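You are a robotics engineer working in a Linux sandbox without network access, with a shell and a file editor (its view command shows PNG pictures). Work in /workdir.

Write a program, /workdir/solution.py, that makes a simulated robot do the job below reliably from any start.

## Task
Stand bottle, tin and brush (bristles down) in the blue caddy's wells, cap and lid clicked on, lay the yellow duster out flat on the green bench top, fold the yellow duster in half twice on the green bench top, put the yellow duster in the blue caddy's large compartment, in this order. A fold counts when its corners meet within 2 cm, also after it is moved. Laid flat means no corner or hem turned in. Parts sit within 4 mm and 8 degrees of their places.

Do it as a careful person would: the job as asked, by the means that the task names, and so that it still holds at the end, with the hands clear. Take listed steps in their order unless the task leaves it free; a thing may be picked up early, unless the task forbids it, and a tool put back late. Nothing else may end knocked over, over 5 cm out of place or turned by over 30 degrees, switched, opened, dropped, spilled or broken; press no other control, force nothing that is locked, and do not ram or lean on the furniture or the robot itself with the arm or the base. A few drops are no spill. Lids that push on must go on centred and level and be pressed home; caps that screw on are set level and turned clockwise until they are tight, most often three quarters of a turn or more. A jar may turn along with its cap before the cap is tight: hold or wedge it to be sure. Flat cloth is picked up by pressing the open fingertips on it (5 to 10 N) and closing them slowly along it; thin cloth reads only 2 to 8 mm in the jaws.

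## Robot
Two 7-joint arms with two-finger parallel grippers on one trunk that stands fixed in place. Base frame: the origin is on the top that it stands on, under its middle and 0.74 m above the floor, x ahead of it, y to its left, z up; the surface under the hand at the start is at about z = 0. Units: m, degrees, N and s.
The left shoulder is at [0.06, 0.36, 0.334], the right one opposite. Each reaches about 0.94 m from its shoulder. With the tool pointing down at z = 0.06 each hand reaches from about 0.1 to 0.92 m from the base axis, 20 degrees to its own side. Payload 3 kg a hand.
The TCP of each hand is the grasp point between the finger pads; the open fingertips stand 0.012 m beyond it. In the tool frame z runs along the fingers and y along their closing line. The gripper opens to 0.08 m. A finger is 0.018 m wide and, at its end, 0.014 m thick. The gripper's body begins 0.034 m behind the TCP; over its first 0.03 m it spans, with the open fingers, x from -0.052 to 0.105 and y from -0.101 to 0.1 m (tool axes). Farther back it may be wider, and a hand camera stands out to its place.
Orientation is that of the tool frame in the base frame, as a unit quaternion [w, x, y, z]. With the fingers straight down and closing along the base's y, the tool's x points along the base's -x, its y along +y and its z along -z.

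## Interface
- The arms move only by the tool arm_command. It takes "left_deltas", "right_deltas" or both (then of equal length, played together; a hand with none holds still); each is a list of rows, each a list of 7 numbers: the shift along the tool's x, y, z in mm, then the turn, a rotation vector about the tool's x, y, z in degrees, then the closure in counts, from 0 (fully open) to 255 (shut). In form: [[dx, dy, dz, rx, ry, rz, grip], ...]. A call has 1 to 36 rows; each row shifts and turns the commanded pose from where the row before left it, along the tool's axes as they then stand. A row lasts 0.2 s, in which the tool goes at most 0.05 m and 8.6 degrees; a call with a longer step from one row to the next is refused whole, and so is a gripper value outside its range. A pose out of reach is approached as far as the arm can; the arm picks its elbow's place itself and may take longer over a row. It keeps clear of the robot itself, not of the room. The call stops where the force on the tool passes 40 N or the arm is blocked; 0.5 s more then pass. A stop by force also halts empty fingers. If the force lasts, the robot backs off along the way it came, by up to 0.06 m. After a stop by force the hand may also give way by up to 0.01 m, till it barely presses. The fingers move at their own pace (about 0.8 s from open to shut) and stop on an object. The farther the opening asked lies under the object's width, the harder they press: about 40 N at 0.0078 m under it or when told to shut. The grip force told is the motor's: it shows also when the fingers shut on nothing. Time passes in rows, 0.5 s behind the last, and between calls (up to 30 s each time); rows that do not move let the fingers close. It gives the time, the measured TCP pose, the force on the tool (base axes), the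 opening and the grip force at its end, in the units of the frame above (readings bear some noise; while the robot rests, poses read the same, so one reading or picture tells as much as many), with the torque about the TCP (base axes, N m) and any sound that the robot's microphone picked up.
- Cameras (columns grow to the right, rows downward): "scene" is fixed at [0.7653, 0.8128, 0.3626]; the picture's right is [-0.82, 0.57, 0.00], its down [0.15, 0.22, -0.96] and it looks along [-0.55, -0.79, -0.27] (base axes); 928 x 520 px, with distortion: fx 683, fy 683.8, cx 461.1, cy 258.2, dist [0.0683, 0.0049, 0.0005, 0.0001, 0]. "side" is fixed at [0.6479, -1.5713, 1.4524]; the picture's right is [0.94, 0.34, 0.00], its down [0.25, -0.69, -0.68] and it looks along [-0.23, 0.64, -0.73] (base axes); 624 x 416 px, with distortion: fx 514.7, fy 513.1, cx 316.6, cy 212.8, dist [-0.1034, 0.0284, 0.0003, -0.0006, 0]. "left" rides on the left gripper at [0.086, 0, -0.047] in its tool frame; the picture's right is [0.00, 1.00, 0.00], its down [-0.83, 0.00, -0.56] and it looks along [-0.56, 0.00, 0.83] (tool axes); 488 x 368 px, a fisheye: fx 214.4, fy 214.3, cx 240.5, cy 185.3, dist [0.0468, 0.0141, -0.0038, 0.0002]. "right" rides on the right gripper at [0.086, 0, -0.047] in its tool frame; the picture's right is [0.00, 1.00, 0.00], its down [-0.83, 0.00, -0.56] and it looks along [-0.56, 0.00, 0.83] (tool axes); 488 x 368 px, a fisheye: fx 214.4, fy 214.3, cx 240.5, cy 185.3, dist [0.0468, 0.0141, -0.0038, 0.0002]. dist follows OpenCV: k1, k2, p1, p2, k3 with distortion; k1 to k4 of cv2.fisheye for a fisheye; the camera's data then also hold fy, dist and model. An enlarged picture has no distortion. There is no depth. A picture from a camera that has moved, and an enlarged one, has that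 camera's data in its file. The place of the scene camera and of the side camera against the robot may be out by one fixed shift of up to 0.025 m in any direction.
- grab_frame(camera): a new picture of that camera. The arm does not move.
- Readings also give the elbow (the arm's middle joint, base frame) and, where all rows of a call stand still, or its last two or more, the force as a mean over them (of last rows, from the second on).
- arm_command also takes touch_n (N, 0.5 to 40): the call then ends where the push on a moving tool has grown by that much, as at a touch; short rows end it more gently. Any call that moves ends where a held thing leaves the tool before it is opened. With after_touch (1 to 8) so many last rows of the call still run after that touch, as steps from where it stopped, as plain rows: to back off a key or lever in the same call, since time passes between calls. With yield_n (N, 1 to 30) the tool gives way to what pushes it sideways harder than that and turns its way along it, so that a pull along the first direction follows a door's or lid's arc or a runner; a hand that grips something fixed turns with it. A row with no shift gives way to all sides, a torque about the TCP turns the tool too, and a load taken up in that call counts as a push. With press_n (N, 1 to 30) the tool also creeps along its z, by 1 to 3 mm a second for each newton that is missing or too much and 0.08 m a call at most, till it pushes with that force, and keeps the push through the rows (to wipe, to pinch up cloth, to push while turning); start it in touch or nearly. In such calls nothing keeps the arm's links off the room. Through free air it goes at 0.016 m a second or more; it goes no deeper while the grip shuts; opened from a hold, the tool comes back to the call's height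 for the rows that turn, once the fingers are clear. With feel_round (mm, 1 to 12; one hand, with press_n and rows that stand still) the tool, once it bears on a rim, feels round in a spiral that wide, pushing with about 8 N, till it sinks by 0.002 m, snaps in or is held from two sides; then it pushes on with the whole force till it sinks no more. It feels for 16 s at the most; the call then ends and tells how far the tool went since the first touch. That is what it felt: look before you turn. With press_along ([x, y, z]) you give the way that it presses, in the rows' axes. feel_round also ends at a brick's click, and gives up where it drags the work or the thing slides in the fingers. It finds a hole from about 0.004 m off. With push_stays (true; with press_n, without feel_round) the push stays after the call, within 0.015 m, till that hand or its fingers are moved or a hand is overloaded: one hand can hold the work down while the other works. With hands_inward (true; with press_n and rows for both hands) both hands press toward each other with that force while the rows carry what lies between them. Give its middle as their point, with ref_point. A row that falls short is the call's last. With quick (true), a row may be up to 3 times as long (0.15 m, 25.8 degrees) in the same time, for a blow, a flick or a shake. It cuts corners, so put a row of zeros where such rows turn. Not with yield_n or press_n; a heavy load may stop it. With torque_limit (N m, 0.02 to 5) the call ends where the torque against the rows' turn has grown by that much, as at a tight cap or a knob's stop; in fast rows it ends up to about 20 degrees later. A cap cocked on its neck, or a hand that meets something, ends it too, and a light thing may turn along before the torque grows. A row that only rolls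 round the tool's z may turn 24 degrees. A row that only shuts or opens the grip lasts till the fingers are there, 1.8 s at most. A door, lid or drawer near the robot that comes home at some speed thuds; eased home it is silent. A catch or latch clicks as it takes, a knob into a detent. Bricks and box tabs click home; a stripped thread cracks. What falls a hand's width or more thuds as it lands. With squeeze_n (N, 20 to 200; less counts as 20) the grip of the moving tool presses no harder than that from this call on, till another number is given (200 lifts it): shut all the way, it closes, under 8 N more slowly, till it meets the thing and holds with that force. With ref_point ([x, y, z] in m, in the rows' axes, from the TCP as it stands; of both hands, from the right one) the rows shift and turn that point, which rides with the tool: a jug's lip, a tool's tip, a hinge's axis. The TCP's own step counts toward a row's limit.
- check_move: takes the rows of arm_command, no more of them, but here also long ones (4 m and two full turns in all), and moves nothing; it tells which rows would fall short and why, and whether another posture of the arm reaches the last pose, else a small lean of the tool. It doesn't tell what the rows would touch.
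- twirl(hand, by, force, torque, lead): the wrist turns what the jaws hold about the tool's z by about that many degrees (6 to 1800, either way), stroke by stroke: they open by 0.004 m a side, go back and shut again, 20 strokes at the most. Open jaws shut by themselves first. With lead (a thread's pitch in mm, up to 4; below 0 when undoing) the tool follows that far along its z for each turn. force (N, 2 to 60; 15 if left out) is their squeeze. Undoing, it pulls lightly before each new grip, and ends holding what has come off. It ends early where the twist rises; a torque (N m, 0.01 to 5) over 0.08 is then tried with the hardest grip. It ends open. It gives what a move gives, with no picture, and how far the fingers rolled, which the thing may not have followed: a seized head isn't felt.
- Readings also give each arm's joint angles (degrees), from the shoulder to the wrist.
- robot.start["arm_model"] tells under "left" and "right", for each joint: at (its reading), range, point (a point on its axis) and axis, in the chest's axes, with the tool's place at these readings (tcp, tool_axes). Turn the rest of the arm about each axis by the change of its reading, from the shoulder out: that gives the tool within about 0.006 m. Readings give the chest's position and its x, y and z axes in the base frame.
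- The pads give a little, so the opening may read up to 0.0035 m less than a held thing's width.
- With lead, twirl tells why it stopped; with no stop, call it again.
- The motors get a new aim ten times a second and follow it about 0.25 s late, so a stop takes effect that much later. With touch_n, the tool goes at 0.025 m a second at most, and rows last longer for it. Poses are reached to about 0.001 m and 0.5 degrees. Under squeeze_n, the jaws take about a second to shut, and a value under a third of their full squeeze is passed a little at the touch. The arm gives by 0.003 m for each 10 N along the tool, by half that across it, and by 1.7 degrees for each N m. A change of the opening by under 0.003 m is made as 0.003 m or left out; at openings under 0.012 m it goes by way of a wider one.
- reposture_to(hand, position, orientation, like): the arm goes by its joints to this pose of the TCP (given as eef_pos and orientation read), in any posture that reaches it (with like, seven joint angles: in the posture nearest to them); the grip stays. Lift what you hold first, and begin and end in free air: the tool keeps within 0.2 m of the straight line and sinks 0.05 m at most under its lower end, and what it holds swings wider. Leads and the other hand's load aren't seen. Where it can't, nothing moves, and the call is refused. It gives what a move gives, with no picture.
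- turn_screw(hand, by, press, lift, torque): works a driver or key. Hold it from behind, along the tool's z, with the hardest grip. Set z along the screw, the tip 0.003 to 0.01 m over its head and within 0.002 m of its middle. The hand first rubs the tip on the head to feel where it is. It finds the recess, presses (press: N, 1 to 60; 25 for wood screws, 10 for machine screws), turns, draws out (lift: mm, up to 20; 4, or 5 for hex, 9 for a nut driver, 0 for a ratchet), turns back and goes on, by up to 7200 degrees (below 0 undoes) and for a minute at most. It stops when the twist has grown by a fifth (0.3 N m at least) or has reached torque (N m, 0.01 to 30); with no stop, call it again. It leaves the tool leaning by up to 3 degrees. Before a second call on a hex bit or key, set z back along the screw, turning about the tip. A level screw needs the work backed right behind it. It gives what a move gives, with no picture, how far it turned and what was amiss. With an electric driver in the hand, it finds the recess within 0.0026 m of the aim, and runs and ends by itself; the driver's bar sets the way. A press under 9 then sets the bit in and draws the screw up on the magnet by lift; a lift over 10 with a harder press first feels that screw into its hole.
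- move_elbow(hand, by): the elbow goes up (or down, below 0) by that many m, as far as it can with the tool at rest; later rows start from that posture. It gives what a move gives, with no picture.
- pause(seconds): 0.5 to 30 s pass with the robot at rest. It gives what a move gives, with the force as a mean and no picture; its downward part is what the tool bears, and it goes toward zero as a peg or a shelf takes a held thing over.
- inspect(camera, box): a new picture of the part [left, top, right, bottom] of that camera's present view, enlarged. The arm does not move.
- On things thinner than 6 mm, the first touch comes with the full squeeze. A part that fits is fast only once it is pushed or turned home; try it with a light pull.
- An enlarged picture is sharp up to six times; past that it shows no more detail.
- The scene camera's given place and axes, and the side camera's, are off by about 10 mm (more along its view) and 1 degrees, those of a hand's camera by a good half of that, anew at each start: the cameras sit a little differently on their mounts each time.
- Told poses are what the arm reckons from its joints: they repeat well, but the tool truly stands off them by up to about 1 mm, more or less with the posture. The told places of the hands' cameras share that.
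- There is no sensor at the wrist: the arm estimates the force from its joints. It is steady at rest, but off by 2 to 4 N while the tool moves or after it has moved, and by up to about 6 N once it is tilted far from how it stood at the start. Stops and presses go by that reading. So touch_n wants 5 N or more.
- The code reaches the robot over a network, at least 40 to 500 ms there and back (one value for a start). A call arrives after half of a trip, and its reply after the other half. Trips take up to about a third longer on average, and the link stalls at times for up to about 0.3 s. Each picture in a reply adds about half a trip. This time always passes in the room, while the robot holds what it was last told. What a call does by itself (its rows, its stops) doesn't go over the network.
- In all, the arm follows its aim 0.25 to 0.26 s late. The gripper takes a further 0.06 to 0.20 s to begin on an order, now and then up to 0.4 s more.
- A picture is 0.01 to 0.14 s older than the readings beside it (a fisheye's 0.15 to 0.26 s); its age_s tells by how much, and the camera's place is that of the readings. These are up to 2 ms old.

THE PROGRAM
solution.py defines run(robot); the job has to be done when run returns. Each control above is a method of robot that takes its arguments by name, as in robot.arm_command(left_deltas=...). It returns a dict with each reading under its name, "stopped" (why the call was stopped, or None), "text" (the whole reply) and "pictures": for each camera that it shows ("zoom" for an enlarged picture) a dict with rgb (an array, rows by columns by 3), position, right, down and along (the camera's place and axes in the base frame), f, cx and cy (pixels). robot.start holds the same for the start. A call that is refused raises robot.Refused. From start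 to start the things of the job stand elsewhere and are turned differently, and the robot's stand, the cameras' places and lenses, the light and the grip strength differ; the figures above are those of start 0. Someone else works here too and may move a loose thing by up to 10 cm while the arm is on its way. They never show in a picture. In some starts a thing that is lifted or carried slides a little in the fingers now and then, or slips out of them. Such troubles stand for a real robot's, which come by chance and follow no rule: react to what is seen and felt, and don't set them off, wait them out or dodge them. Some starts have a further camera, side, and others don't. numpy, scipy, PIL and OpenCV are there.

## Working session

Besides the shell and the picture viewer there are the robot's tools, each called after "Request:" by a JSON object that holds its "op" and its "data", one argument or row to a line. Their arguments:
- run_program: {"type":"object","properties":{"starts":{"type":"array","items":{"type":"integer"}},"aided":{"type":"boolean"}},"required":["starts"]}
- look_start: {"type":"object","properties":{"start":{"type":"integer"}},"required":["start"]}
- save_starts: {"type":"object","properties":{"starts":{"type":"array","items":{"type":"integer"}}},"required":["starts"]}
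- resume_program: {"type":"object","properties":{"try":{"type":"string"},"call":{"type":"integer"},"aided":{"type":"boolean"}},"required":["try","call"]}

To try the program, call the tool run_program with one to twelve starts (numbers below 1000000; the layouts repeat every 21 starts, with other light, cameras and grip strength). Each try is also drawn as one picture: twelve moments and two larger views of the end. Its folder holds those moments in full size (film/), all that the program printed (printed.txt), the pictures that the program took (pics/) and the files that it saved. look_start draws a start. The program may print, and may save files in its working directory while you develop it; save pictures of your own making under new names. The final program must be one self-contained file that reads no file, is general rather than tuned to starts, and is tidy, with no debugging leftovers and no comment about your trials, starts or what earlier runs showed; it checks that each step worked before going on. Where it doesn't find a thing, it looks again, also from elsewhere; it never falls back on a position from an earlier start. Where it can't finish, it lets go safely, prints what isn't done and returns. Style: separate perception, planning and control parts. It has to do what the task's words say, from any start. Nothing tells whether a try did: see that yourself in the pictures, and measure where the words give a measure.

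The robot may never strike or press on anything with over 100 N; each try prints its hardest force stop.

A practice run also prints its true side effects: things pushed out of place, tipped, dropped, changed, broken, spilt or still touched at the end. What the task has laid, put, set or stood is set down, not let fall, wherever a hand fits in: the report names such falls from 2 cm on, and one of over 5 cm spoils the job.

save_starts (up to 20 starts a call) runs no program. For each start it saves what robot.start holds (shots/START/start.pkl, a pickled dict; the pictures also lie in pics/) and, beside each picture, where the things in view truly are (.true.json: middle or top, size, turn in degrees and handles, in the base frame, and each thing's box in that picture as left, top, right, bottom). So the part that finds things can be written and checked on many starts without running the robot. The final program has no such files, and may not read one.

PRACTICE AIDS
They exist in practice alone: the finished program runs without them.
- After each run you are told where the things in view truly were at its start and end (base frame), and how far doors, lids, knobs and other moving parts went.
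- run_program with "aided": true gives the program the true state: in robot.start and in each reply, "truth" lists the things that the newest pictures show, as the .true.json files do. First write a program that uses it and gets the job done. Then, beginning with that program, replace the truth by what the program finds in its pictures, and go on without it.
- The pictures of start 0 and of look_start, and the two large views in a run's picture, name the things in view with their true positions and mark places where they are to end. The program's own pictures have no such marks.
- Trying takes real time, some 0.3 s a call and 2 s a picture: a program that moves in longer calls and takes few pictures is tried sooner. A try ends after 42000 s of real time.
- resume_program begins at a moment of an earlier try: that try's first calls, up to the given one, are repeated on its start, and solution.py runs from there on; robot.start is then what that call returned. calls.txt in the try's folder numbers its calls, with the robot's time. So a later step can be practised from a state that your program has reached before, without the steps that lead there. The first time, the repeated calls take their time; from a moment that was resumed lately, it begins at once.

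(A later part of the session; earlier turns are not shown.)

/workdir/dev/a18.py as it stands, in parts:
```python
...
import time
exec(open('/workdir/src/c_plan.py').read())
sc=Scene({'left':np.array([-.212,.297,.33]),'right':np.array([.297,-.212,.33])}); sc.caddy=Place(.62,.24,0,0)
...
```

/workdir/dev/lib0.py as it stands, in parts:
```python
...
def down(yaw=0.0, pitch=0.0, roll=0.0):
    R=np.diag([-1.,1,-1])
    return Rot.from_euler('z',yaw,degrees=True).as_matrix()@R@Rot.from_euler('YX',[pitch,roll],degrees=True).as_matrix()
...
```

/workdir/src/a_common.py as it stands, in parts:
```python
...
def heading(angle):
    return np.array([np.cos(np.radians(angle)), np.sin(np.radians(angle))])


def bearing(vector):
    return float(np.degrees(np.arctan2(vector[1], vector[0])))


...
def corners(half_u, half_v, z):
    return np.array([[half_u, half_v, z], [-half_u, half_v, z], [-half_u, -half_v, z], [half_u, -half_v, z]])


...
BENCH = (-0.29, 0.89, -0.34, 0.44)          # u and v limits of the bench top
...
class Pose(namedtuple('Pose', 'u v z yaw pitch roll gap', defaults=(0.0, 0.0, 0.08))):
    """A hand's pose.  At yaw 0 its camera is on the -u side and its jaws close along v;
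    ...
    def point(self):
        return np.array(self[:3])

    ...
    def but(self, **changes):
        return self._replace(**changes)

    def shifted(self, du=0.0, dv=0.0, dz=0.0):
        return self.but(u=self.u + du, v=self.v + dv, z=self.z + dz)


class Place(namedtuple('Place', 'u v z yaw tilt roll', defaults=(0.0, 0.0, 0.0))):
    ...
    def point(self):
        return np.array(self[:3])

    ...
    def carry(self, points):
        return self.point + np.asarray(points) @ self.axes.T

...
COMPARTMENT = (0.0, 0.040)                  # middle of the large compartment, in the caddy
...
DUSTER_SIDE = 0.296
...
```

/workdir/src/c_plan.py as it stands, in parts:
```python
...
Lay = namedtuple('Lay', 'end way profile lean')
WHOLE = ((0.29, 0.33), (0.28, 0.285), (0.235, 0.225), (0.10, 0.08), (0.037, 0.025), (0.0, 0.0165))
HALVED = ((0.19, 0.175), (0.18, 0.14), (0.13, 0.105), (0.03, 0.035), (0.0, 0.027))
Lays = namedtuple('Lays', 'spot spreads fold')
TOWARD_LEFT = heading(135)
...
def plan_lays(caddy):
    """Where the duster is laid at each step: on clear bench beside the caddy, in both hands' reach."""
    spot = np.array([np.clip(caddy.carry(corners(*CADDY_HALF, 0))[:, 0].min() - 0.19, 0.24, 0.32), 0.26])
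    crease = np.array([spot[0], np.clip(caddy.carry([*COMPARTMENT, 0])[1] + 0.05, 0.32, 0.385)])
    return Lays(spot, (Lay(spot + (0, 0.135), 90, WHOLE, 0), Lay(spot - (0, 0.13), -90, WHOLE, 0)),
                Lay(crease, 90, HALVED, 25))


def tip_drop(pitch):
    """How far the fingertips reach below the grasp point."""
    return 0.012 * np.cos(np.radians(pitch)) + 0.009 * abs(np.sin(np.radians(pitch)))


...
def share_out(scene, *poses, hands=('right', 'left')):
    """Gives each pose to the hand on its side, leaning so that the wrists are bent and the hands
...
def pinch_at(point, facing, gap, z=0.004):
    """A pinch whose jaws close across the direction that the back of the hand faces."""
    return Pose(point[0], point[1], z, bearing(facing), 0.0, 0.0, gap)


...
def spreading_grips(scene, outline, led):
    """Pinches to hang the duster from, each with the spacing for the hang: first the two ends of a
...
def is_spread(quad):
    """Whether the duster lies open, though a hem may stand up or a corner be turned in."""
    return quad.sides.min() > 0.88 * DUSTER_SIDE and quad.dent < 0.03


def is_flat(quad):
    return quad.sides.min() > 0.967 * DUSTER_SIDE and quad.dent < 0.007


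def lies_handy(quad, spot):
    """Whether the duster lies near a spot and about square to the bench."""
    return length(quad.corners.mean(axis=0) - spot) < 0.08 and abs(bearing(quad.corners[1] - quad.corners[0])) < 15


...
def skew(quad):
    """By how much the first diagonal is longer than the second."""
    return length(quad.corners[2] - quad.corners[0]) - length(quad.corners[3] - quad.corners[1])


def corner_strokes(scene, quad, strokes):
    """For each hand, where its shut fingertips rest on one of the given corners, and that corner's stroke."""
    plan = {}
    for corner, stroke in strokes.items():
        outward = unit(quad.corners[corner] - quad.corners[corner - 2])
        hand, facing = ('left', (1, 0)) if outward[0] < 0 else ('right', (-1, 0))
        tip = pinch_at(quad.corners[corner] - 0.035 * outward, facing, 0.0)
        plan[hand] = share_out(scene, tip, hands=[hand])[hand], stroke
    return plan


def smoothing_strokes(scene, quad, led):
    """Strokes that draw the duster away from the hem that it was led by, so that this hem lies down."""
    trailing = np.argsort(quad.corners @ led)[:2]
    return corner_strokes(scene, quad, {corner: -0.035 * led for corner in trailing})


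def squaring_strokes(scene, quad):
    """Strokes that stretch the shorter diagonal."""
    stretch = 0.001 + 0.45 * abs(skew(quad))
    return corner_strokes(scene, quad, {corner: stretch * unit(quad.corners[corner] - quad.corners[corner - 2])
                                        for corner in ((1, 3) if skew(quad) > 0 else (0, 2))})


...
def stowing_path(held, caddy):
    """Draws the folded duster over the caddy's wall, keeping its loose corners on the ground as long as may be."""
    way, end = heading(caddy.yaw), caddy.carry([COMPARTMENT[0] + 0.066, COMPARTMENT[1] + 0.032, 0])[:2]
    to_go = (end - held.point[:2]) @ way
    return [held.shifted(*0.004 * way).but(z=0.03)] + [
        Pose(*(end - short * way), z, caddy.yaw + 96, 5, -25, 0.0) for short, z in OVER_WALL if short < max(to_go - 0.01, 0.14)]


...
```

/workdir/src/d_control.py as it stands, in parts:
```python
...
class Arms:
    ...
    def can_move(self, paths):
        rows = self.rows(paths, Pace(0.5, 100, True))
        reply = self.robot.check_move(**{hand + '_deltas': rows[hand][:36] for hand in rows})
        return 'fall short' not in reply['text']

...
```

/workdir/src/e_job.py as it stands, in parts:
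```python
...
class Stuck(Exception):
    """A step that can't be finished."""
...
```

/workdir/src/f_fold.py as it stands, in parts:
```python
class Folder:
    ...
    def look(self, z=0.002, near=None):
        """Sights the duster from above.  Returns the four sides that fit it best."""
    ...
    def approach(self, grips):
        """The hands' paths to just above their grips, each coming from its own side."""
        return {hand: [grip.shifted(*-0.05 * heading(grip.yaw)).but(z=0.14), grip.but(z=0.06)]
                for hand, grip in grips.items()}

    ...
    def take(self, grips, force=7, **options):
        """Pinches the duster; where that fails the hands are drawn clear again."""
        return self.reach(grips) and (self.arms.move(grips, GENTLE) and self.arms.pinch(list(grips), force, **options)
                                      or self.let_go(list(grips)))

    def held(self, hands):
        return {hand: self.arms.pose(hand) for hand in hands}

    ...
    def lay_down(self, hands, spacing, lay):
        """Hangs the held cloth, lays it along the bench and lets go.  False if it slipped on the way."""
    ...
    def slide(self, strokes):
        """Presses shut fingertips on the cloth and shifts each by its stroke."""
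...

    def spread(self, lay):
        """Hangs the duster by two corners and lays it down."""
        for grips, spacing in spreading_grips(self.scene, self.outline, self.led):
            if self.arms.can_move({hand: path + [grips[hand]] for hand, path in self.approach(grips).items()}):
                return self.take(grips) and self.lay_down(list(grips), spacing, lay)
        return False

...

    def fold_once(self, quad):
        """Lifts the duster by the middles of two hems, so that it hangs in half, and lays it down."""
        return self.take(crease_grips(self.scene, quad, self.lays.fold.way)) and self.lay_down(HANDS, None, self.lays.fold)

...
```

```bash
cd /workdir && cat dev/hook.py dev/clothhook.py dev/x30.py dev/x27.py dev/build.sh dev/see.sh dev/cl.sh
```

```text
# ---- development hook
import os, time, pickle, builtins, traceback
np.set_printoptions(precision=4,suppress=True,linewidth=220)
_log=None; _t0=time.time()
def log(*a):
    global _log
    if _log is None: _log=open('log.txt','w')
    _log.write(' '.join(str(x) for x in a)+'\n'); _log.flush()
TN={'bottle':'spray bottle','cap':'teal cap','tin':'polish tin','lid':'red lid','brush':'grille brush','caddy':'blue caddy','duster':'yellow duster'}
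class Spy:
    def __init__(s,r):
        s.r=r; s.Refused=r.Refused; s.start=r.start; s.n=0; s.truth={}; s.told={}; s.k=int(os.getcwd().split('start')[-1]); s.keep(r.start)
    def keep(s,o):
        for t in o.get('truth',[]): s.truth[t['name']]=t
        for n,tn in TN.items():
            t=s.truth.get(tn)
            if not t: continue
            if n=='duster': d='%s open %s %s'%(np.round(np.array(t['own_corners'])@TO_BENCH.T,3).tolist(),t.get('lies_open'),t.get('top_z'))
            else: d='%s yaw %s tilt %s'%(np.round(TO_BENCH@t['centre'],4),t['yaw'],t['tilt'])
            if s.told.get(n)!=d: log('      T',n,d); s.told[n]=d
    def at(s,n): return TO_BENCH@s.truth[TN[n]]['centre']
    def __getattr__(s,name):
        f=getattr(s.r,name)
        def call(**kw):
            try: o=f(**kw)
            except s.Refused as e: log('  REFUSED',name,str(e)[:200]); raise
            s.n+=1
            if name in('grab_frame','inspect'): log('  #%d %s'%(s.n,name))
            elif name=='check_move': log('  #%d check'%s.n,o['text'][:130].replace('\n',' ') if 'fall short' in o['text'] else 'ok')
            else:
                for h in('left','right'):
                    if h+'_deltas' in kw or kw.get('hand')==h:
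                        w,x,y,z=o[h+'_orientation']; e=Rotation.from_matrix(TO_BENCH@Rotation.from_quat([x,y,z,w]).as_matrix()@FINGERS_DOWN).as_euler('ZXY',degrees=True)[[0,2,1]]*[1,1,-1]
                        log('  #%d t%.1f w%d %s%s'%(s.n,o['t'],time.time()-_t0,'swing ' if 'hand' in kw else '',h[0]),np.round(TO_BENCH@o[h+'_eef_pos'],4),np.round(e,1),'F',np.round(TO_BENCH@o[h+'_contact_force'],0),'gap',o[h+'_finger_gap'],'gf',round(o[h+'_grasp_force']),'q',np.round(o[h+'_joint angles']).astype(int))
                if o.get('stopped'): log('     STOP',o['stopped'][:100])
                for k in o:
                    if not k.startswith(('left_','right_','chest')) and k not in('t','text','stopped','truth','pictures') and 'allow a turn' not in k and 'stop' not in k: log('     *',k[:50],':',str(o[k])[:110])
            s.keep(o)
            return o
        return call
def fmt(x):
    if isinstance(x,(float,np.floating)): return '%.4f'%x
    if isinstance(x,np.ndarray): return str(np.round(x,4)).replace('\n','') if x.size<=16 else '<%s>'%(x.shape,)
    if isinstance(x,(tuple,list)): return '('+', '.join(fmt(y) for y in x[:9])+')'
    if isinstance(x,dict): return '{'+', '.join('%s:%s'%(k,fmt(v)) for k,v in x.items())+'}'
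    if isinstance(x,(str,int,bool,np.bool_)) or x is None: return str(x)
    return '.'
def trace(owner,*names,enter=False):
    for n in names:
        f=owner[n] if isinstance(owner,dict) else getattr(owner,n)
        def g(*a,_f=f,_n=n,**k):
            if enter: log('>>',_n,fmt(a)[:200])
            r=_f(*a,**k); log('<<' if enter else '   =',_n,'' if enter else [x for x in a if isinstance(x,str)],fmt(r)[:420]); return r
        if isinstance(owner,dict): owner[n]=g
        else: setattr(owner,n,g)
def scene_zoom(r,p,half):
    c=r.start['pictures']['scene']; d=np.array(p)@TO_BENCH-c['position']; x=c['cx']+c['f']*(d@c['right'])/(d@c['along']); y=c['cy']+c['f']*(d@c['down'])/(d@c['along'])
    k=half/length(d)*c['f']; H,W=c['rgb'].shape[:2]
    try: r.inspect(camera='scene',box=[int(max(0,x-k)),int(max(0,y-k*.7)),int(min(W,x+k)),int(min(H,y+k*.7))])
    except r.Refused: pass
def pairs(r):
    t=r.truth.get(TN['duster'])
    if not t: return
    C=np.array(t['own_corners'])@TO_BENCH.T; d=lambda i,j,n:round(1000*length((C[i]-C[j])[:n]))
    log('   PAIRS',' '.join('%d%d:%d/%d'%(i,j,d(i,j,2),d(i,j,3)) for i in range(4) for j in range(i+1,4)),'open',t.get('lies_open'))
def cloth_hooks(r,side=True,corner=True):
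    G=globals(); look=Folder.look
    def look2(s,*a,**k):
        q=look(s,*a,**k)
        if side: scene_zoom(r,[*middle_of(s.outline),.01],length(s.outline-middle_of(s.outline)).max()*1.1)
        if r.truth: rel(r)
        if q: log('   QUAD',q.corners.round(3).tolist(),'sides',(1000*q.sides).round(),'dent',round(1000*q.dent),'skew',round(1000*skew(q)))
        if corner and is_folded(q,2):
            c=q.corners[0]+(.015,.015); s.station.go(s.eye.over(*c,.20,s.arms.aim['right'].yaw),rest=2); p=s.eye.zoom(np.append(c,.01),.06)
            pickle.dump((p.__dict__,q.corners,truec(r) if r.truth else None,a[0] if a else 0),open('corner%d.pkl'%r.n,'wb'))
        return q
    Folder.look=look2
    lp=G['laying_paths']; mv=Arms.move; ups=[]; downs=[]
    def lp2(*a):
        o=lp(*a); ups.append(o[0]); downs.append(o[1]); return o
    G['laying_paths']=lp2
    def mv2(s,paths,*a,**k):
        o=mv(s,paths,*a,**k)
        if side and ups and paths is ups[-1]:
            p=np.mean([x[-1].point for x in paths.values()],axis=0); scene_zoom(r,p*[1,1,.55],p[2]*.9+.03)
        if side and ups and paths is downs[-1]:
            p=np.mean([x[-1].point for x in paths.values()],axis=0); scene_zoom(r,(p+np.mean([x[0].point for x in paths.values()],axis=0))*[.5,.5,0]+[0,0,.02],.16)
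        return o
    Arms.move=mv2
    trace(Folder,'spread','slide','fold_once','fold_again','stow','take','lift_end',enter=True); trace(G,'strip_end','cloth_lies_at','duster_is_gone','in_compartment')
def station_for(robot):
    "a station for a fresh or a resumed run"
    r=Spy(robot); f='/workdir/my/station%d.pkl'%r.k
    if 'arm_model' in robot.start and robot.start['t']<0.01:
        st=Station(r); st.get_ready(); pickle.dump((st.eye.mount,st.eye.cast,tuple(st.scene.caddy),{k:v for k,v in robot.start.items() if k!='truth'}),open(f,'wb'))
    else:
        mount,cast,caddy,r.start=pickle.load(open(f,'rb')); st=Station(r); st.eye.mount,st.eye.cast,st.scene.caddy=mount,cast,Place(*caddy)
        st.arms.state=robot.start if 'left_eef_pos' in robot.start else r.pause(seconds=.5)
        for h,y in(('left',-45),('right',135)): st.arms.aim[h]=Pose(0,0,0,y,gap=0 if st.arms.state[h+'_grasp_force']>5 else st.arms.gap(h))
    return r,st
def truec(r): return np.array(r.truth[TN['duster']]['own_corners'])@TO_BENCH.T
def rel(r,tag=''):
    C=truec(r); d=C-C.mean(axis=0); D=length(C[:,None]-C[None])
    if D.max()<.1: log('   REL',tag,(1000*d).T.round().astype(int).tolist(),'at',C.mean(axis=0).round(3),'max3',round(1000*D.max()),'max2',round(1000*length(C[:,None,:2]-C[None,:,:2]).max()))
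    else: log('   C',tag,(1000*C).round().astype(int).tolist(),'open',r.truth[TN['duster']].get('lies_open'),'top',r.truth[TN['duster']].get('top_z'))
def run(robot):
    try:
        r,st=station_for(robot); cloth_hooks(r,False)
        f=Folder(st); f.arms.swing_out('left',f.ASIDE,10)
        f.fold_once(f.lay_out()) and f.fold_again() and f.stow()
    except Exception: log(traceback.format_exc()); print('crash')
def run(robot):
    r=Spy(robot); G=globals()
    trace(G,'see_parts','track_caddy','calibrate'); trace(Packer,'pack','approach','pick','seat','carry','put_by','is_seated',enter=True)
    try:
        st=Station(r); st.get_ready(); p=Packer(st)
        for n in PARTS:
            try: p.pack(n)
            except Stuck as e: log('STUCK',e); print(e)
    except Exception: log(traceback.format_exc()); print('crash')
#!/bin/bash
# usage: build.sh [extra files]  -> solution.py
cd /workdir; cat src/*.py "$@" > solution.py; python3 -m py_compile solution.py && wc -l solution.py
#!/bin/bash
# see.sh RUN [h cols]: log + montage of zooms
cd /workdir; date; bash dev/cl.sh $1 | sed -e 's/ w[0-9]* / /' | grep -v "^>>\|^<<\| = \|T duster" | cut -c1-${W:-125}; python3 dev/mont.py my/m1.png ${2:-400} ${3:-3} $(ls runs/$1/pics/*zoom.png)
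#!/bin/bash
# cloth log view: cl.sh run [from] [to]
sed -e 's/  */ /g; s/\b0\.\([0-9]\)/.\1/g; s/ gf \([0-9]*\) q/ g\1 q/; s/\[ /[/g; s/ \]/]/g' runs/$1/log.txt | grep -v "grab_frame$\|inspect$\|check ok$\| T bottle\| T tin\| T cap\| T lid\| T brush\| T caddy" | sed -n "${2:-1},${3:-100000}p" | cut -c1-${4:-175}
```

```bash
cd /workdir && for r in 057_start10 057_start11 052_start8 052_start9; do echo == $r; [ -f runs/$r/log.txt ] && grep -E "^   C |QUAD|STOP|^>> (spread|slide|fold)" runs/$r/log.txt | cut -c1-170 | head -24; done; ls runs | tail -30
```

```text
== 057_start10
   C  [[322, 148, 1], [218, 187, 1], [221, 206, 13], [343, 308, 1]] open 0.25 top 0.068
   QUAD [[0.153, 0.236], [0.321, 0.148], [0.341, 0.307], [0.232, 0.339]] sides [189. 160. 114. 129.] dent 57 skew -10
>> spread (., ([0.3189 0.395 ], 90, ((0.2900, 0.3300), (0.2800, 0.2850), (0.2350, 0.2250), (0.1000, 0.0800), (0.0370, 0.0250), (0.0000, 0.0165)), 0))
   C  [[460, 419, 1], [464, 133, 1], [169, 128, 1], [175, 410, 3]] open 0.94 top 0.017
   QUAD [[0.169, 0.128], [0.461, 0.135], [0.455, 0.419], [0.174, 0.408]] sides [292. 284. 281. 279.] dent 6 skew 11
>> spread (., ([0.3189 0.13  ], -90, ((0.2900, 0.3300), (0.2800, 0.2850), (0.2350, 0.2250), (0.1000, 0.0800), (0.0370, 0.0250), (0.0000, 0.0165)), 0))
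   C  [[473, 394, 1], [464, 105, 1], [176, 110, 1], [180, 393, 1]] open 0.95 top 0.015
   QUAD [[0.172, 0.112], [0.469, 0.111], [0.47, 0.393], [0.18, 0.39]] sides [298. 282. 290. 278.] dent 7 skew 8
>> slide (., {right:((0.4446, 0.3689, 0.0160, 180.0000, 0, 0.0000, 0.0000), [-0.     0.035]), left:((0.2052, 0.3658, 0.0167, 0.0000, 5, 0.0000, 0.0000), [-0.     0.035])}
   C  [[473, 429, 1], [471, 134, 1], [176, 135, 1], [181, 429, 1]] open 0.98 top 0.008
   QUAD [[0.176, 0.136], [0.469, 0.135], [0.469, 0.428], [0.18, 0.426]] sides [293. 293. 289. 291.] dent 4 skew 4
>> fold_once (., ([[0.1759 0.1357] [0.4691 0.1351] [0.4691 0.428 ] [0.1802 0.4263]], [0.2932 0.293  0.2889 0.2907], 0.0038))
>> fold_again (.)
   C  [[471, 195, 1], [465, 194, 2], [168, 195, 5], [173, 193, 4]] open 0.51 top 0.01
   QUAD [[0.168, 0.195], [0.467, 0.196], [0.467, 0.34], [0.172, 0.338]] sides [299. 144. 295. 143.] dent 3 skew 5
   QUAD [[0.159, 0.194], [0.309, 0.189], [0.309, 0.336], [0.165, 0.338]] sides [150. 147. 145. 144.] dent 4 skew 0
   QUAD [[0.54, 0.216], [0.693, 0.207], [0.696, 0.342], [0.554, 0.359]] sides [153. 136. 143. 143.] dent 9 skew -5
== 057_start11
   C  [[322, 148, 1], [218, 187, 1], [221, 206, 13], [343, 308, 1]] open 0.25 top 0.068
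   QUAD [[0.155, 0.235], [0.323, 0.148], [0.342, 0.308], [0.234, 0.339]] sides [189. 161. 113. 130.] dent 58 skew -10
>> spread (., ([0.32  0.395], 90, ((0.2900, 0.3300), (0.2800, 0.2850), (0.2350, 0.2250), (0.1000, 0.0800), (0.0370, 0.0250), (0.0000, 0.0165)), 0))
   C  [[459, 408, 1], [470, 145, 1], [175, 127, 1], [175, 409, 4]] open 0.93 top 0.022
   QUAD [[0.176, 0.129], [0.469, 0.146], [0.449, 0.417], [0.176, 0.407]] sides [293. 271. 273. 278.] dent 7 skew 4
>> spread (., ([0.32 0.13], -90, ((0.2900, 0.3300), (0.2800, 0.2850), (0.2350, 0.2250), (0.1000, 0.0800), (0.0370, 0.0250), (0.0000, 0.0165)), 0))
   C  [[481, 366, 1], [459, 101, 1], [175, 126, 12], [186, 374, 1]] open 0.87 top 0.024
   QUAD [[0.173, 0.122], [0.467, 0.106], [0.479, 0.365], [0.187, 0.371]] sides [294. 259. 292. 250.] dent 10 skew 5
>> spread (., ([0.32  0.395], 90, ((0.2900, 0.3300), (0.2800, 0.2850), (0.2350, 0.2250), (0.1000, 0.0800), (0.0370, 0.0250), (0.0000, 0.0165)), 0))
   C  [[462, 416, 6], [453, 123, 1], [158, 134, 1], [177, 415, 1]] open 0.97 top 0.015
   QUAD [[0.16, 0.136], [0.452, 0.125], [0.463, 0.417], [0.172, 0.414]] sides [292. 292. 291. 278.] dent 7 skew 10
>> slide (., {right:((0.4273, 0.1497, 0.0179, 180.0000, -15, 0.0000, 0.0000), [-0.    -0.035]), left:((0.1855, 0.1596, 0.0167, 0.0000, 5, 0.0000, 0.0000), [-0.    -0.035]
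     STOP stopped in row 5 (right hand): the force on the tool passed its limit at 40 N (the readings are from
   C  [[462, 416, 6], [453, 124, 1], [158, 133, 1], [177, 415, 1]] open 0.97 top 0.015
   QUAD [[0.16, 0.135], [0.453, 0.126], [0.463, 0.416], [0.172, 0.413]] sides [293. 290. 291. 279.] dent 7 skew 12
>> spread (., ([0.32 0.13], -90, ((0.2900, 0.3300), (0.2800, 0.2850), (0.2350, 0.2250), (0.1000, 0.0800), (0.0370, 0.0250), (0.0000, 0.0165)), 0))
   C  [[469, 395, 1], [464, 109, 1], [177, 108, 5], [173, 380, 1]] open 0.94 top 0.015
   QUAD [[0.175, 0.11], [0.47, 0.114], [0.467, 0.394], [0.173, 0.376]] sides [295. 279. 295. 266.] dent 13 skew 11
>> slide (., {right:((0.4421, 0.3692, 0.0160, 180.0000, 0, 0.0000, 0.0000), [-0.     0.035]), left:((0.1992, 0.3528, 0.0167, 0.0000, 5, 0.0000, 0.0000), [-0.     0.035])}
   C  [[469, 431, 1], [477, 139, 1], [182, 129, 2], [174, 419, 1]] open 0.98 top 0.01
   QUAD [[0.182, 0.132], [0.476, 0.139], [0.467, 0.428], [0.176, 0.416]] sides [295. 289. 291. 284.] dent 6 skew 3
>> spread (., ([0.32  0.395], 90, ((0.2900, 0.3300), (0.2800, 0.2850), (0.2350, 0.2250), (0.1000, 0.0800), (0.0370, 0.0250), (0.0000, 0.0165)), 0))
   C  [[465, 421, 2], [469, 163, 1], [172, 158, 1], [178, 414, 1]] open 0.92 top 0.015
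   QUAD [[0.174, 0.144], [0.47, 0.15], [0.466, 0.419], [0.173, 0.411]] sides [296. 268. 293. 267.] dent 9 skew 7
== 052_start8
   QUAD [[0.17, 0.25], [0.464, 0.25], [0.472, 0.391], [0.17, 0.394]] sides [294. 142. 302. 145.] dent 4 skew 5
   C  [[470, 254, 3], [467, 247, 1], [170, 248, 5], [173, 252, 4]] top 0.015
   C shut [[438, 257, 1], [437, 262, 11], [175, 251, 6], [178, 255, 5]] top 0.023
   C lift [[409, 255, 43], [410, 260, 53], [175, 251, 6], [178, 255, 5]] top 0.063
   C down [[204, 255, 12], [203, 260, 22], [163, 254, 5], [168, 257, 3]] top 0.032
   C free [[182, 254, 24], [177, 258, 18], [164, 253, 2], [168, 255, 1]] top 0.024
   C ironed [[168, 252, 13], [166, 251, 13], [163, 252, 3], [168, 255, 1]] top 0.018
   QUAD [[0.166, 0.251], [0.307, 0.241], [0.318, 0.387], [0.179, 0.399]] sides [141. 147. 140. 149.] dent 7 skew 0
   C shut [[168, 250, 13], [165, 250, 13], [163, 252, 3], [167, 255, 1]] top 0.02
   C mid [[431, 214, 15], [422, 213, 14], [419, 214, 3], [423, 216, 1]] top 0.101
   C in [[556, 215, 20], [542, 218, 21], [537, 217, 7], [540, 218, 5]] top 0.037
   C free [[555, 214, 20], [542, 218, 20], [537, 217, 7], [541, 218, 5]] top 0.023
   QUAD [[0.539, 0.219], [0.683, 0.212], [0.689, 0.356], [0.545, 0.364]] sides [145. 144. 143. 145.] dent 5 skew -2
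== 052_start9
031_start8
032_start8
033_start8
034_start8
035_start8
036_start8
037_start8
038_start8
039_start8
040_start8
041_start8
042_start8
043_start8
044_start8
045_start8
046_start8
047_start8
048_start8
049_start8
050_start8
051_start8
052_start8
053_start8
054_start8
055_start8
056_start8
057_start10
057_start11
058_start10
059_start10
```

```bash
cd /workdir && cat dev/x59.py; cat dev/x56.py | head -40; grep -E "REL" runs/059_start10/log.txt runs/057_start10/log.txt | cut -c1-200; ls runs/057_start10 runs/059_start10
```

```text
def nose_in(f,r,q,off=.034,d=.032,roll=2.7,force=8,twist=0,lean=25,prof=OVER_WALL,dv=.032,pitch=5):
    A=f.arms; hems,closed=side_toward(q,0); inw=left_of(unit(closed-hems))
    edge,_=crossing(f.outline,closed-off*unit(closed-hems),inw)
    p=edge_pinch(edge,inw,closed-hems,d,.009); g=share_out(f.scene,p.but(roll=np.sign(p.roll)*roll))
    f.take(g,force,sweep=inw); f.eye.zoom(A.pose('right').point,.07); rel(r,'shut')
    p=A.pose('right'); cad=f.scene.caddy; w=heading(cad.yaw); end=cad.carry([COMPARTMENT[0]+.066,COMPARTMENT[1]+dv,0])[:2]
    Q=lambda s,z: Pose(*(end-s*w),z,p.yaw+twist,pitch,-lean,0.0)
    for path in ([p.shifted(.004).but(z=.03),Q(*prof[0])],[Q(*prof[1])],[Q(.185,prof[1][1])],[Q(*x) for x in prof[2:]]):
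        A.move({'right':path},GENTLE); f.eye.zoom(A.pose('right').point+[-.03,-.04,-.03],.11); rel(r,'s')
    f.let_go(['right']); rel(r,'free')
def run(robot):
    try:
        r,st=station_for(robot); cloth_hooks(r,False,False); f=Folder(st); A=f.arms
        q=f.look(.009,truec(r)[:,:2].mean(axis=0)+(.07,.07))
        nose_in(f,r,q); f.look(.012,np.array([.62,.28]))
    except Exception: log(traceback.format_exc()); print('crash')
def dab(f,r,p,z,rows,yaw=90,pitch=5,gap=0.0):
    A=f.arms; g=Pose(p[0],p[1],z,yaw,pitch,0,gap)
    A.move({'right':[g.but(z=.06),g.but(z=z+.012)]+[g]*rows+[g.but(z=z+.001)]},GENTLE); A.move({'right':g.but(z=.06)},GENTLE); rel(r,'dab')
def run(robot):
    try:
        r,st=station_for(robot); cloth_hooks(r,False); f=Folder(st); A=f.arms; rel(r)
        dv=nose_grip(f,r,.118); drag_in(f,r,.032,dv*.6)
        c=truec(r)[:2,:2].mean(axis=0)
        dab(f,r,c+(.008,.008),.004+.0145,10); dab(f,r,c+(.020,.040),.004+.0145,10); dab(f,r,c+(.020,.008),.004+.0145,10)
        scene_zoom(r,[.62,.28,.02],.14)
    except Exception: log(traceback.format_exc()); print('crash')
runs/059_start10/log.txt:   REL  [[3, -3, -3, 3], [-3, -1, 4, 1], [7, 1, -4, -4]] at [0.162 0.194 0.006] max3 14 max2 9
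runs/059_start10/log.txt:   REL shut [[4, -4, -3, 3], [-2, -2, 3, 0], [8, 2, -5, -6]] at [0.164 0.191 0.007] max3 14 max2 8
runs/059_start10/log.txt:   REL s [[3, -4, -2, 3], [-1, 0, 2, -1], [8, 3, -5, -6]] at [0.269 0.202 0.007] max3 14 max2 8
runs/059_start10/log.txt:   REL s [[3, -5, -2, 4], [0, -1, 1, -1], [8, 2, -5, -6]] at [0.361 0.197 0.007] max3 13 max2 8
runs/059_start10/log.txt:   REL s [[3, -5, -2, 4], [-1, 0, 2, 0], [8, 2, -4, -5]] at [0.406 0.2   0.006] max3 14 max2 8
runs/059_start10/log.txt:   REL s [[5, -4, -4, 2], [-2, 0, 2, 0], [9, 3, -6, -7]] at [0.557 0.208 0.012] max3 18 max2 9
runs/059_start10/log.txt:   REL free [[6, -4, -4, 2], [-2, 0, 2, 0], [10, 3, -6, -6]] at [0.558 0.208 0.012] max3 18 max2 11
runs/059_start10/log.txt:   REL  [[6, -4, -4, 2], [-2, 0, 2, 0], [10, 3, -6, -6]] at [0.558 0.208 0.012] max3 18 max2 11
runs/057_start10/log.txt:   REL  [[3, -3, -3, 3], [-3, -1, 4, 1], [7, 1, -4, -4]] at [0.162 0.194 0.006] max3 14 max2 9
runs/057_start10/log.txt:   REL  [[17, -6, -7, -4], [-6, 4, 2, 0], [7, 5, -5, -6]] at [0.546 0.214 0.012] max3 28 max2 25
runs/057_start10:
calls.txt
corner73.pkl
corner87.pkl
film
film.png
log.txt
pics
printed.txt
solution.py

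runs/059_start10:
calls.txt
film
film.png
log.txt
pics
printed.txt
solution.py
```

```bash
cd /workdir && python3 - <<'E'
import re
p='src/c_plan.py'; s=open(p).read()
s=s.replace("Lays = namedtuple('Lays', 'spot spreads fold')","Lays = namedtuple('Lays', 'spot spread fold')")
s=s.replace("""    return Lays(spot, (Lay(spot + (0, 0.135), 90, WHOLE, 0), Lay(spot - (0, 0.13), -90, WHOLE, 0)),
                Lay(crease, 90, HALVED, 25))""","""    return Lays(spot, Lay(spot - (0, 0.14), -90, WHOLE, 0), Lay(crease, 90, HALVED, 25))""")
s=s.replace("quad.sides.min() > 0.967 * DUSTER_SIDE and quad.dent < 0.007","quad.sides.min() > 0.953 * DUSTER_SIDE and quad.dent < 0.008")
s=s.replace("""        hand, facing = ('left', (1, 0)) if outward[0] < 0 else ('right', (-1, 0))
        tip = pinch_at(quad.corners[corner] - 0.035 * outward, facing, 0.0)
        plan[hand] = share_out(scene, tip, hands=[hand])[hand], stroke
""","""        hand, point = 'left' if outward[0] < 0 else 'right', quad.corners[corner] - 0.035 * outward
        plan[hand] = Pose(*point, 0.004 + tip_drop(15), bearing(point - scene.shoulders[hand][:2]), 15, 0, 0.0), stroke
""")
s=s.replace("""def smoothing_strokes(scene, quad, led):
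    \"\"\"Strokes that draw the duster away from the hem that it was led by, so that this hem lies down.\"\"\"
    trailing = np.argsort(quad.corners @ led)[:2]
    return corner_strokes(scene, quad, {corner: -0.035 * led for corner in trailing})
""","""def smoothing_strokes(scene, quad):
    \"\"\"Strokes that draw the duster away from the hem that it was led by, so that this hem lies down.\"\"\"
    stroke = np.array([0.0, np.clip(BENCH[3] - quad.corners[:, 1].max(), 0.015, 0.035)])
    return corner_strokes(scene, quad, {2: stroke, 3: stroke})
""")
s=s.replace("""    way, end = heading(caddy.yaw), caddy.carry([COMPARTMENT[0] + 0.066, COMPARTMENT[1] + 0.032, 0])[:2]
    to_go = (end - held.point[:2]) @ way
    return [held.shifted(*0.004 * way).but(z=0.03)] + [
        Pose(*(end - short * way), z, caddy.yaw + 96, 5, -25, 0.0) for""","""    way, end = heading(caddy.yaw), caddy.carry([COMPARTMENT[0] + 0.060, COMPARTMENT[1] + 0.032, 0])[:2]
    to_go, yaw = (end - held.point[:2]) @ way, np.clip(held.yaw, caddy.yaw + 84, caddy.yaw + 92)
    return [held.shifted(*0.004 * way).but(z=0.03)] + [
        Pose(*(end - short * way), z, yaw, 5, -25, 0.0) for""")
open(p,'w').write(s)
p='src/f_fold.py'; s=open(p).read()
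a=s.index("    def spread(self, lay):"); b=s.index("    def fold_once")
s=s[:a]+'''    def spread(self):
        """Hangs the duster by two corners and lays it down."""
        for grips, spacing in spreading_grips(self.scene, self.outline, self.led):
            if self.arms.can_move({hand: path + [grips[hand]] for hand, path in self.approach(grips).items()}):
                return self.take(grips) and self.lay_down(list(grips), spacing, self.lays.spread)
        return False

    def lay_out(self):
        """Spreads the duster till it lies flat and square.  Returns its sides."""
        strokes = 0
        for _ in range(16):
            quad = self.look()
            handy = lies_handy(quad, self.lays.spot)
            if handy and strokes == 0 and is_spread(quad):
                self.slide(smoothing_strokes(self.scene, quad))
            elif handy and is_flat(quad):
                if abs(skew(quad)) < 0.007 or strokes > 3:
                    return quad
                self.slide(squaring_strokes(self.scene, quad))
            else:
                self.spread()
                strokes = -1
            strokes += 1
        raise Stuck('the duster could not be laid flat')

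'''+s[b:]
open(p,'w').write(s)
E
bash dev/build.sh dev/hook.py dev/clothhook.py dev/x30.py
```

```text
1607 solution.py
```

Request:
{"op": "run_program", "data": {
  "starts": [12,13],
  "aided": true
}}

```text
start 12: the program ran to its end; ended at 283 s after 147 calls; force stops 1, the hardest at 40 N; side effects: none; picture: runs/060_start12/film.png
truly, at the start (base frame, m): spray bottle middle [0.048, 0.15, 0.051], turned 135.0 degrees; polish tin middle [0.132, 0.185, 0.025], turned 135.0 degrees; grille brush middle [0.235, 0.289, 0.025], turned 135.0 degrees; teal cap middle [0.105, 0.107, 0.02], turned 135.0 degrees; red lid middle [0.189, 0.242, 0.014], turned 135.0 degrees; yellow duster middle [0.354, -0.015, 0.019], its own corners [[0.332, -0.123, 0.001], [0.287, -0.022, 0.001], [0.302, -0.011, 0.013], [0.46, -0.025, 0.001]], 25% lying open; green bench top top [0.247, -0.177, 0.0], turned 135.0 degrees; blue caddy's large compartment top [0.636, -0.24, 0.004], turned 135.0 degrees; blue caddy middle [0.608, -0.269, 0.013], turned 135.0 degrees
truly, at the end (base frame, m): spray bottle middle [0.048, 0.15, 0.051], turned 135.0 degrees; polish tin middle [0.132, 0.185, 0.025], turned 135.0 degrees; grille brush middle [0.235, 0.289, 0.025], turned 135.0 degrees; teal cap middle [0.105, 0.107, 0.02], turned 135.0 degrees; red lid middle [0.189, 0.242, 0.014], turned 135.0 degrees; yellow duster middle [0.377, -0.066, 0.002], its own corners [[0.175, -0.093, 0.005], [0.398, -0.263, 0.001], [0.568, -0.06, 0.001], [0.331, 0.117, 0.001]], 93% lying open; green bench top top [0.247, -0.177, 0.0], turned 135.0 degrees; blue caddy's large compartment top [0.636, -0.24, 0.004], turned 135.0 degrees; care kit board middle [0.153,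 0.207, 0.004], turned 135.0 degrees; blue caddy middle [0.608, -0.269, 0.013], turned 135.0 degrees; panel kit board middle [0.405, -0.238, -0.186], turned 135.0 degrees; brown postal box inner wall middle [0.068, 0.231, -0.193], turned to 0.0 degrees (shut 90.0, open 0.0)
truly, parts that move: brown postal box inner wall turns from 90 (shut) to 0 (open) degrees: 0 at the start, 0 to 0 on the way, 0 at the end
crash

start 13: the program ran to its end; ended at 243 s after 147 calls; force stops 0; side effects: none; picture: runs/060_start13/film.png
truly, at the start (base frame, m): spray bottle middle [0.029, 0.163, 0.051], turned 135.0 degrees; polish tin middle [0.113, 0.199, 0.025], turned 135.0 degrees; grille brush middle [0.216, 0.303, 0.025], turned 135.0 degrees; teal cap middle [0.086, 0.121, 0.02], turned 135.0 degrees; red lid middle [0.169, 0.256, 0.014], turned 135.0 degrees; yellow duster middle [0.354, -0.015, 0.019], its own corners [[0.332, -0.123, 0.001], [0.287, -0.022, 0.001], [0.302, -0.011, 0.013], [0.46, -0.025, 0.001]], 25% lying open; green bench top top [0.248, -0.177, 0.0], turned 135.0 degrees; blue caddy's large compartment top [0.636, -0.24, 0.004], turned 135.0 degrees; blue caddy middle [0.608, -0.269, 0.013], turned 135.0 degrees
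truly, at the end (base frame, m): spray bottle middle [0.029, 0.163, 0.051], turned 135.0 degrees; polish tin middle [0.113, 0.199, 0.025], turned 135.0 degrees; grille brush middle [0.216, 0.303, 0.025], turned 135.0 degrees; teal cap middle [0.086, 0.121, 0.02], turned 135.0 degrees; red lid middle [0.169, 0.256, 0.014], turned 135.0 degrees; yellow duster middle [0.383, -0.051, 0.004], its own corners [[0.4, -0.235, 0.001], [0.2, -0.045, 0.019], [0.387, 0.153, 0.003], [0.576, -0.072, 0.011]], 87% lying open; green bench top top [0.248, -0.177, 0.0], turned 135.0 degrees; blue caddy's large compartment top [0.636, -0.24, 0.004], turned 135.0 degrees; blue caddy middle [0.608, -0.269, 0.013], turned 135.0 degrees; care kit board middle [0.134, 0.221, 0.004], turned 135.0 degrees; panel kit board middle [0.405, -0.238, -0.186], turned 135.0 degrees
crash
```

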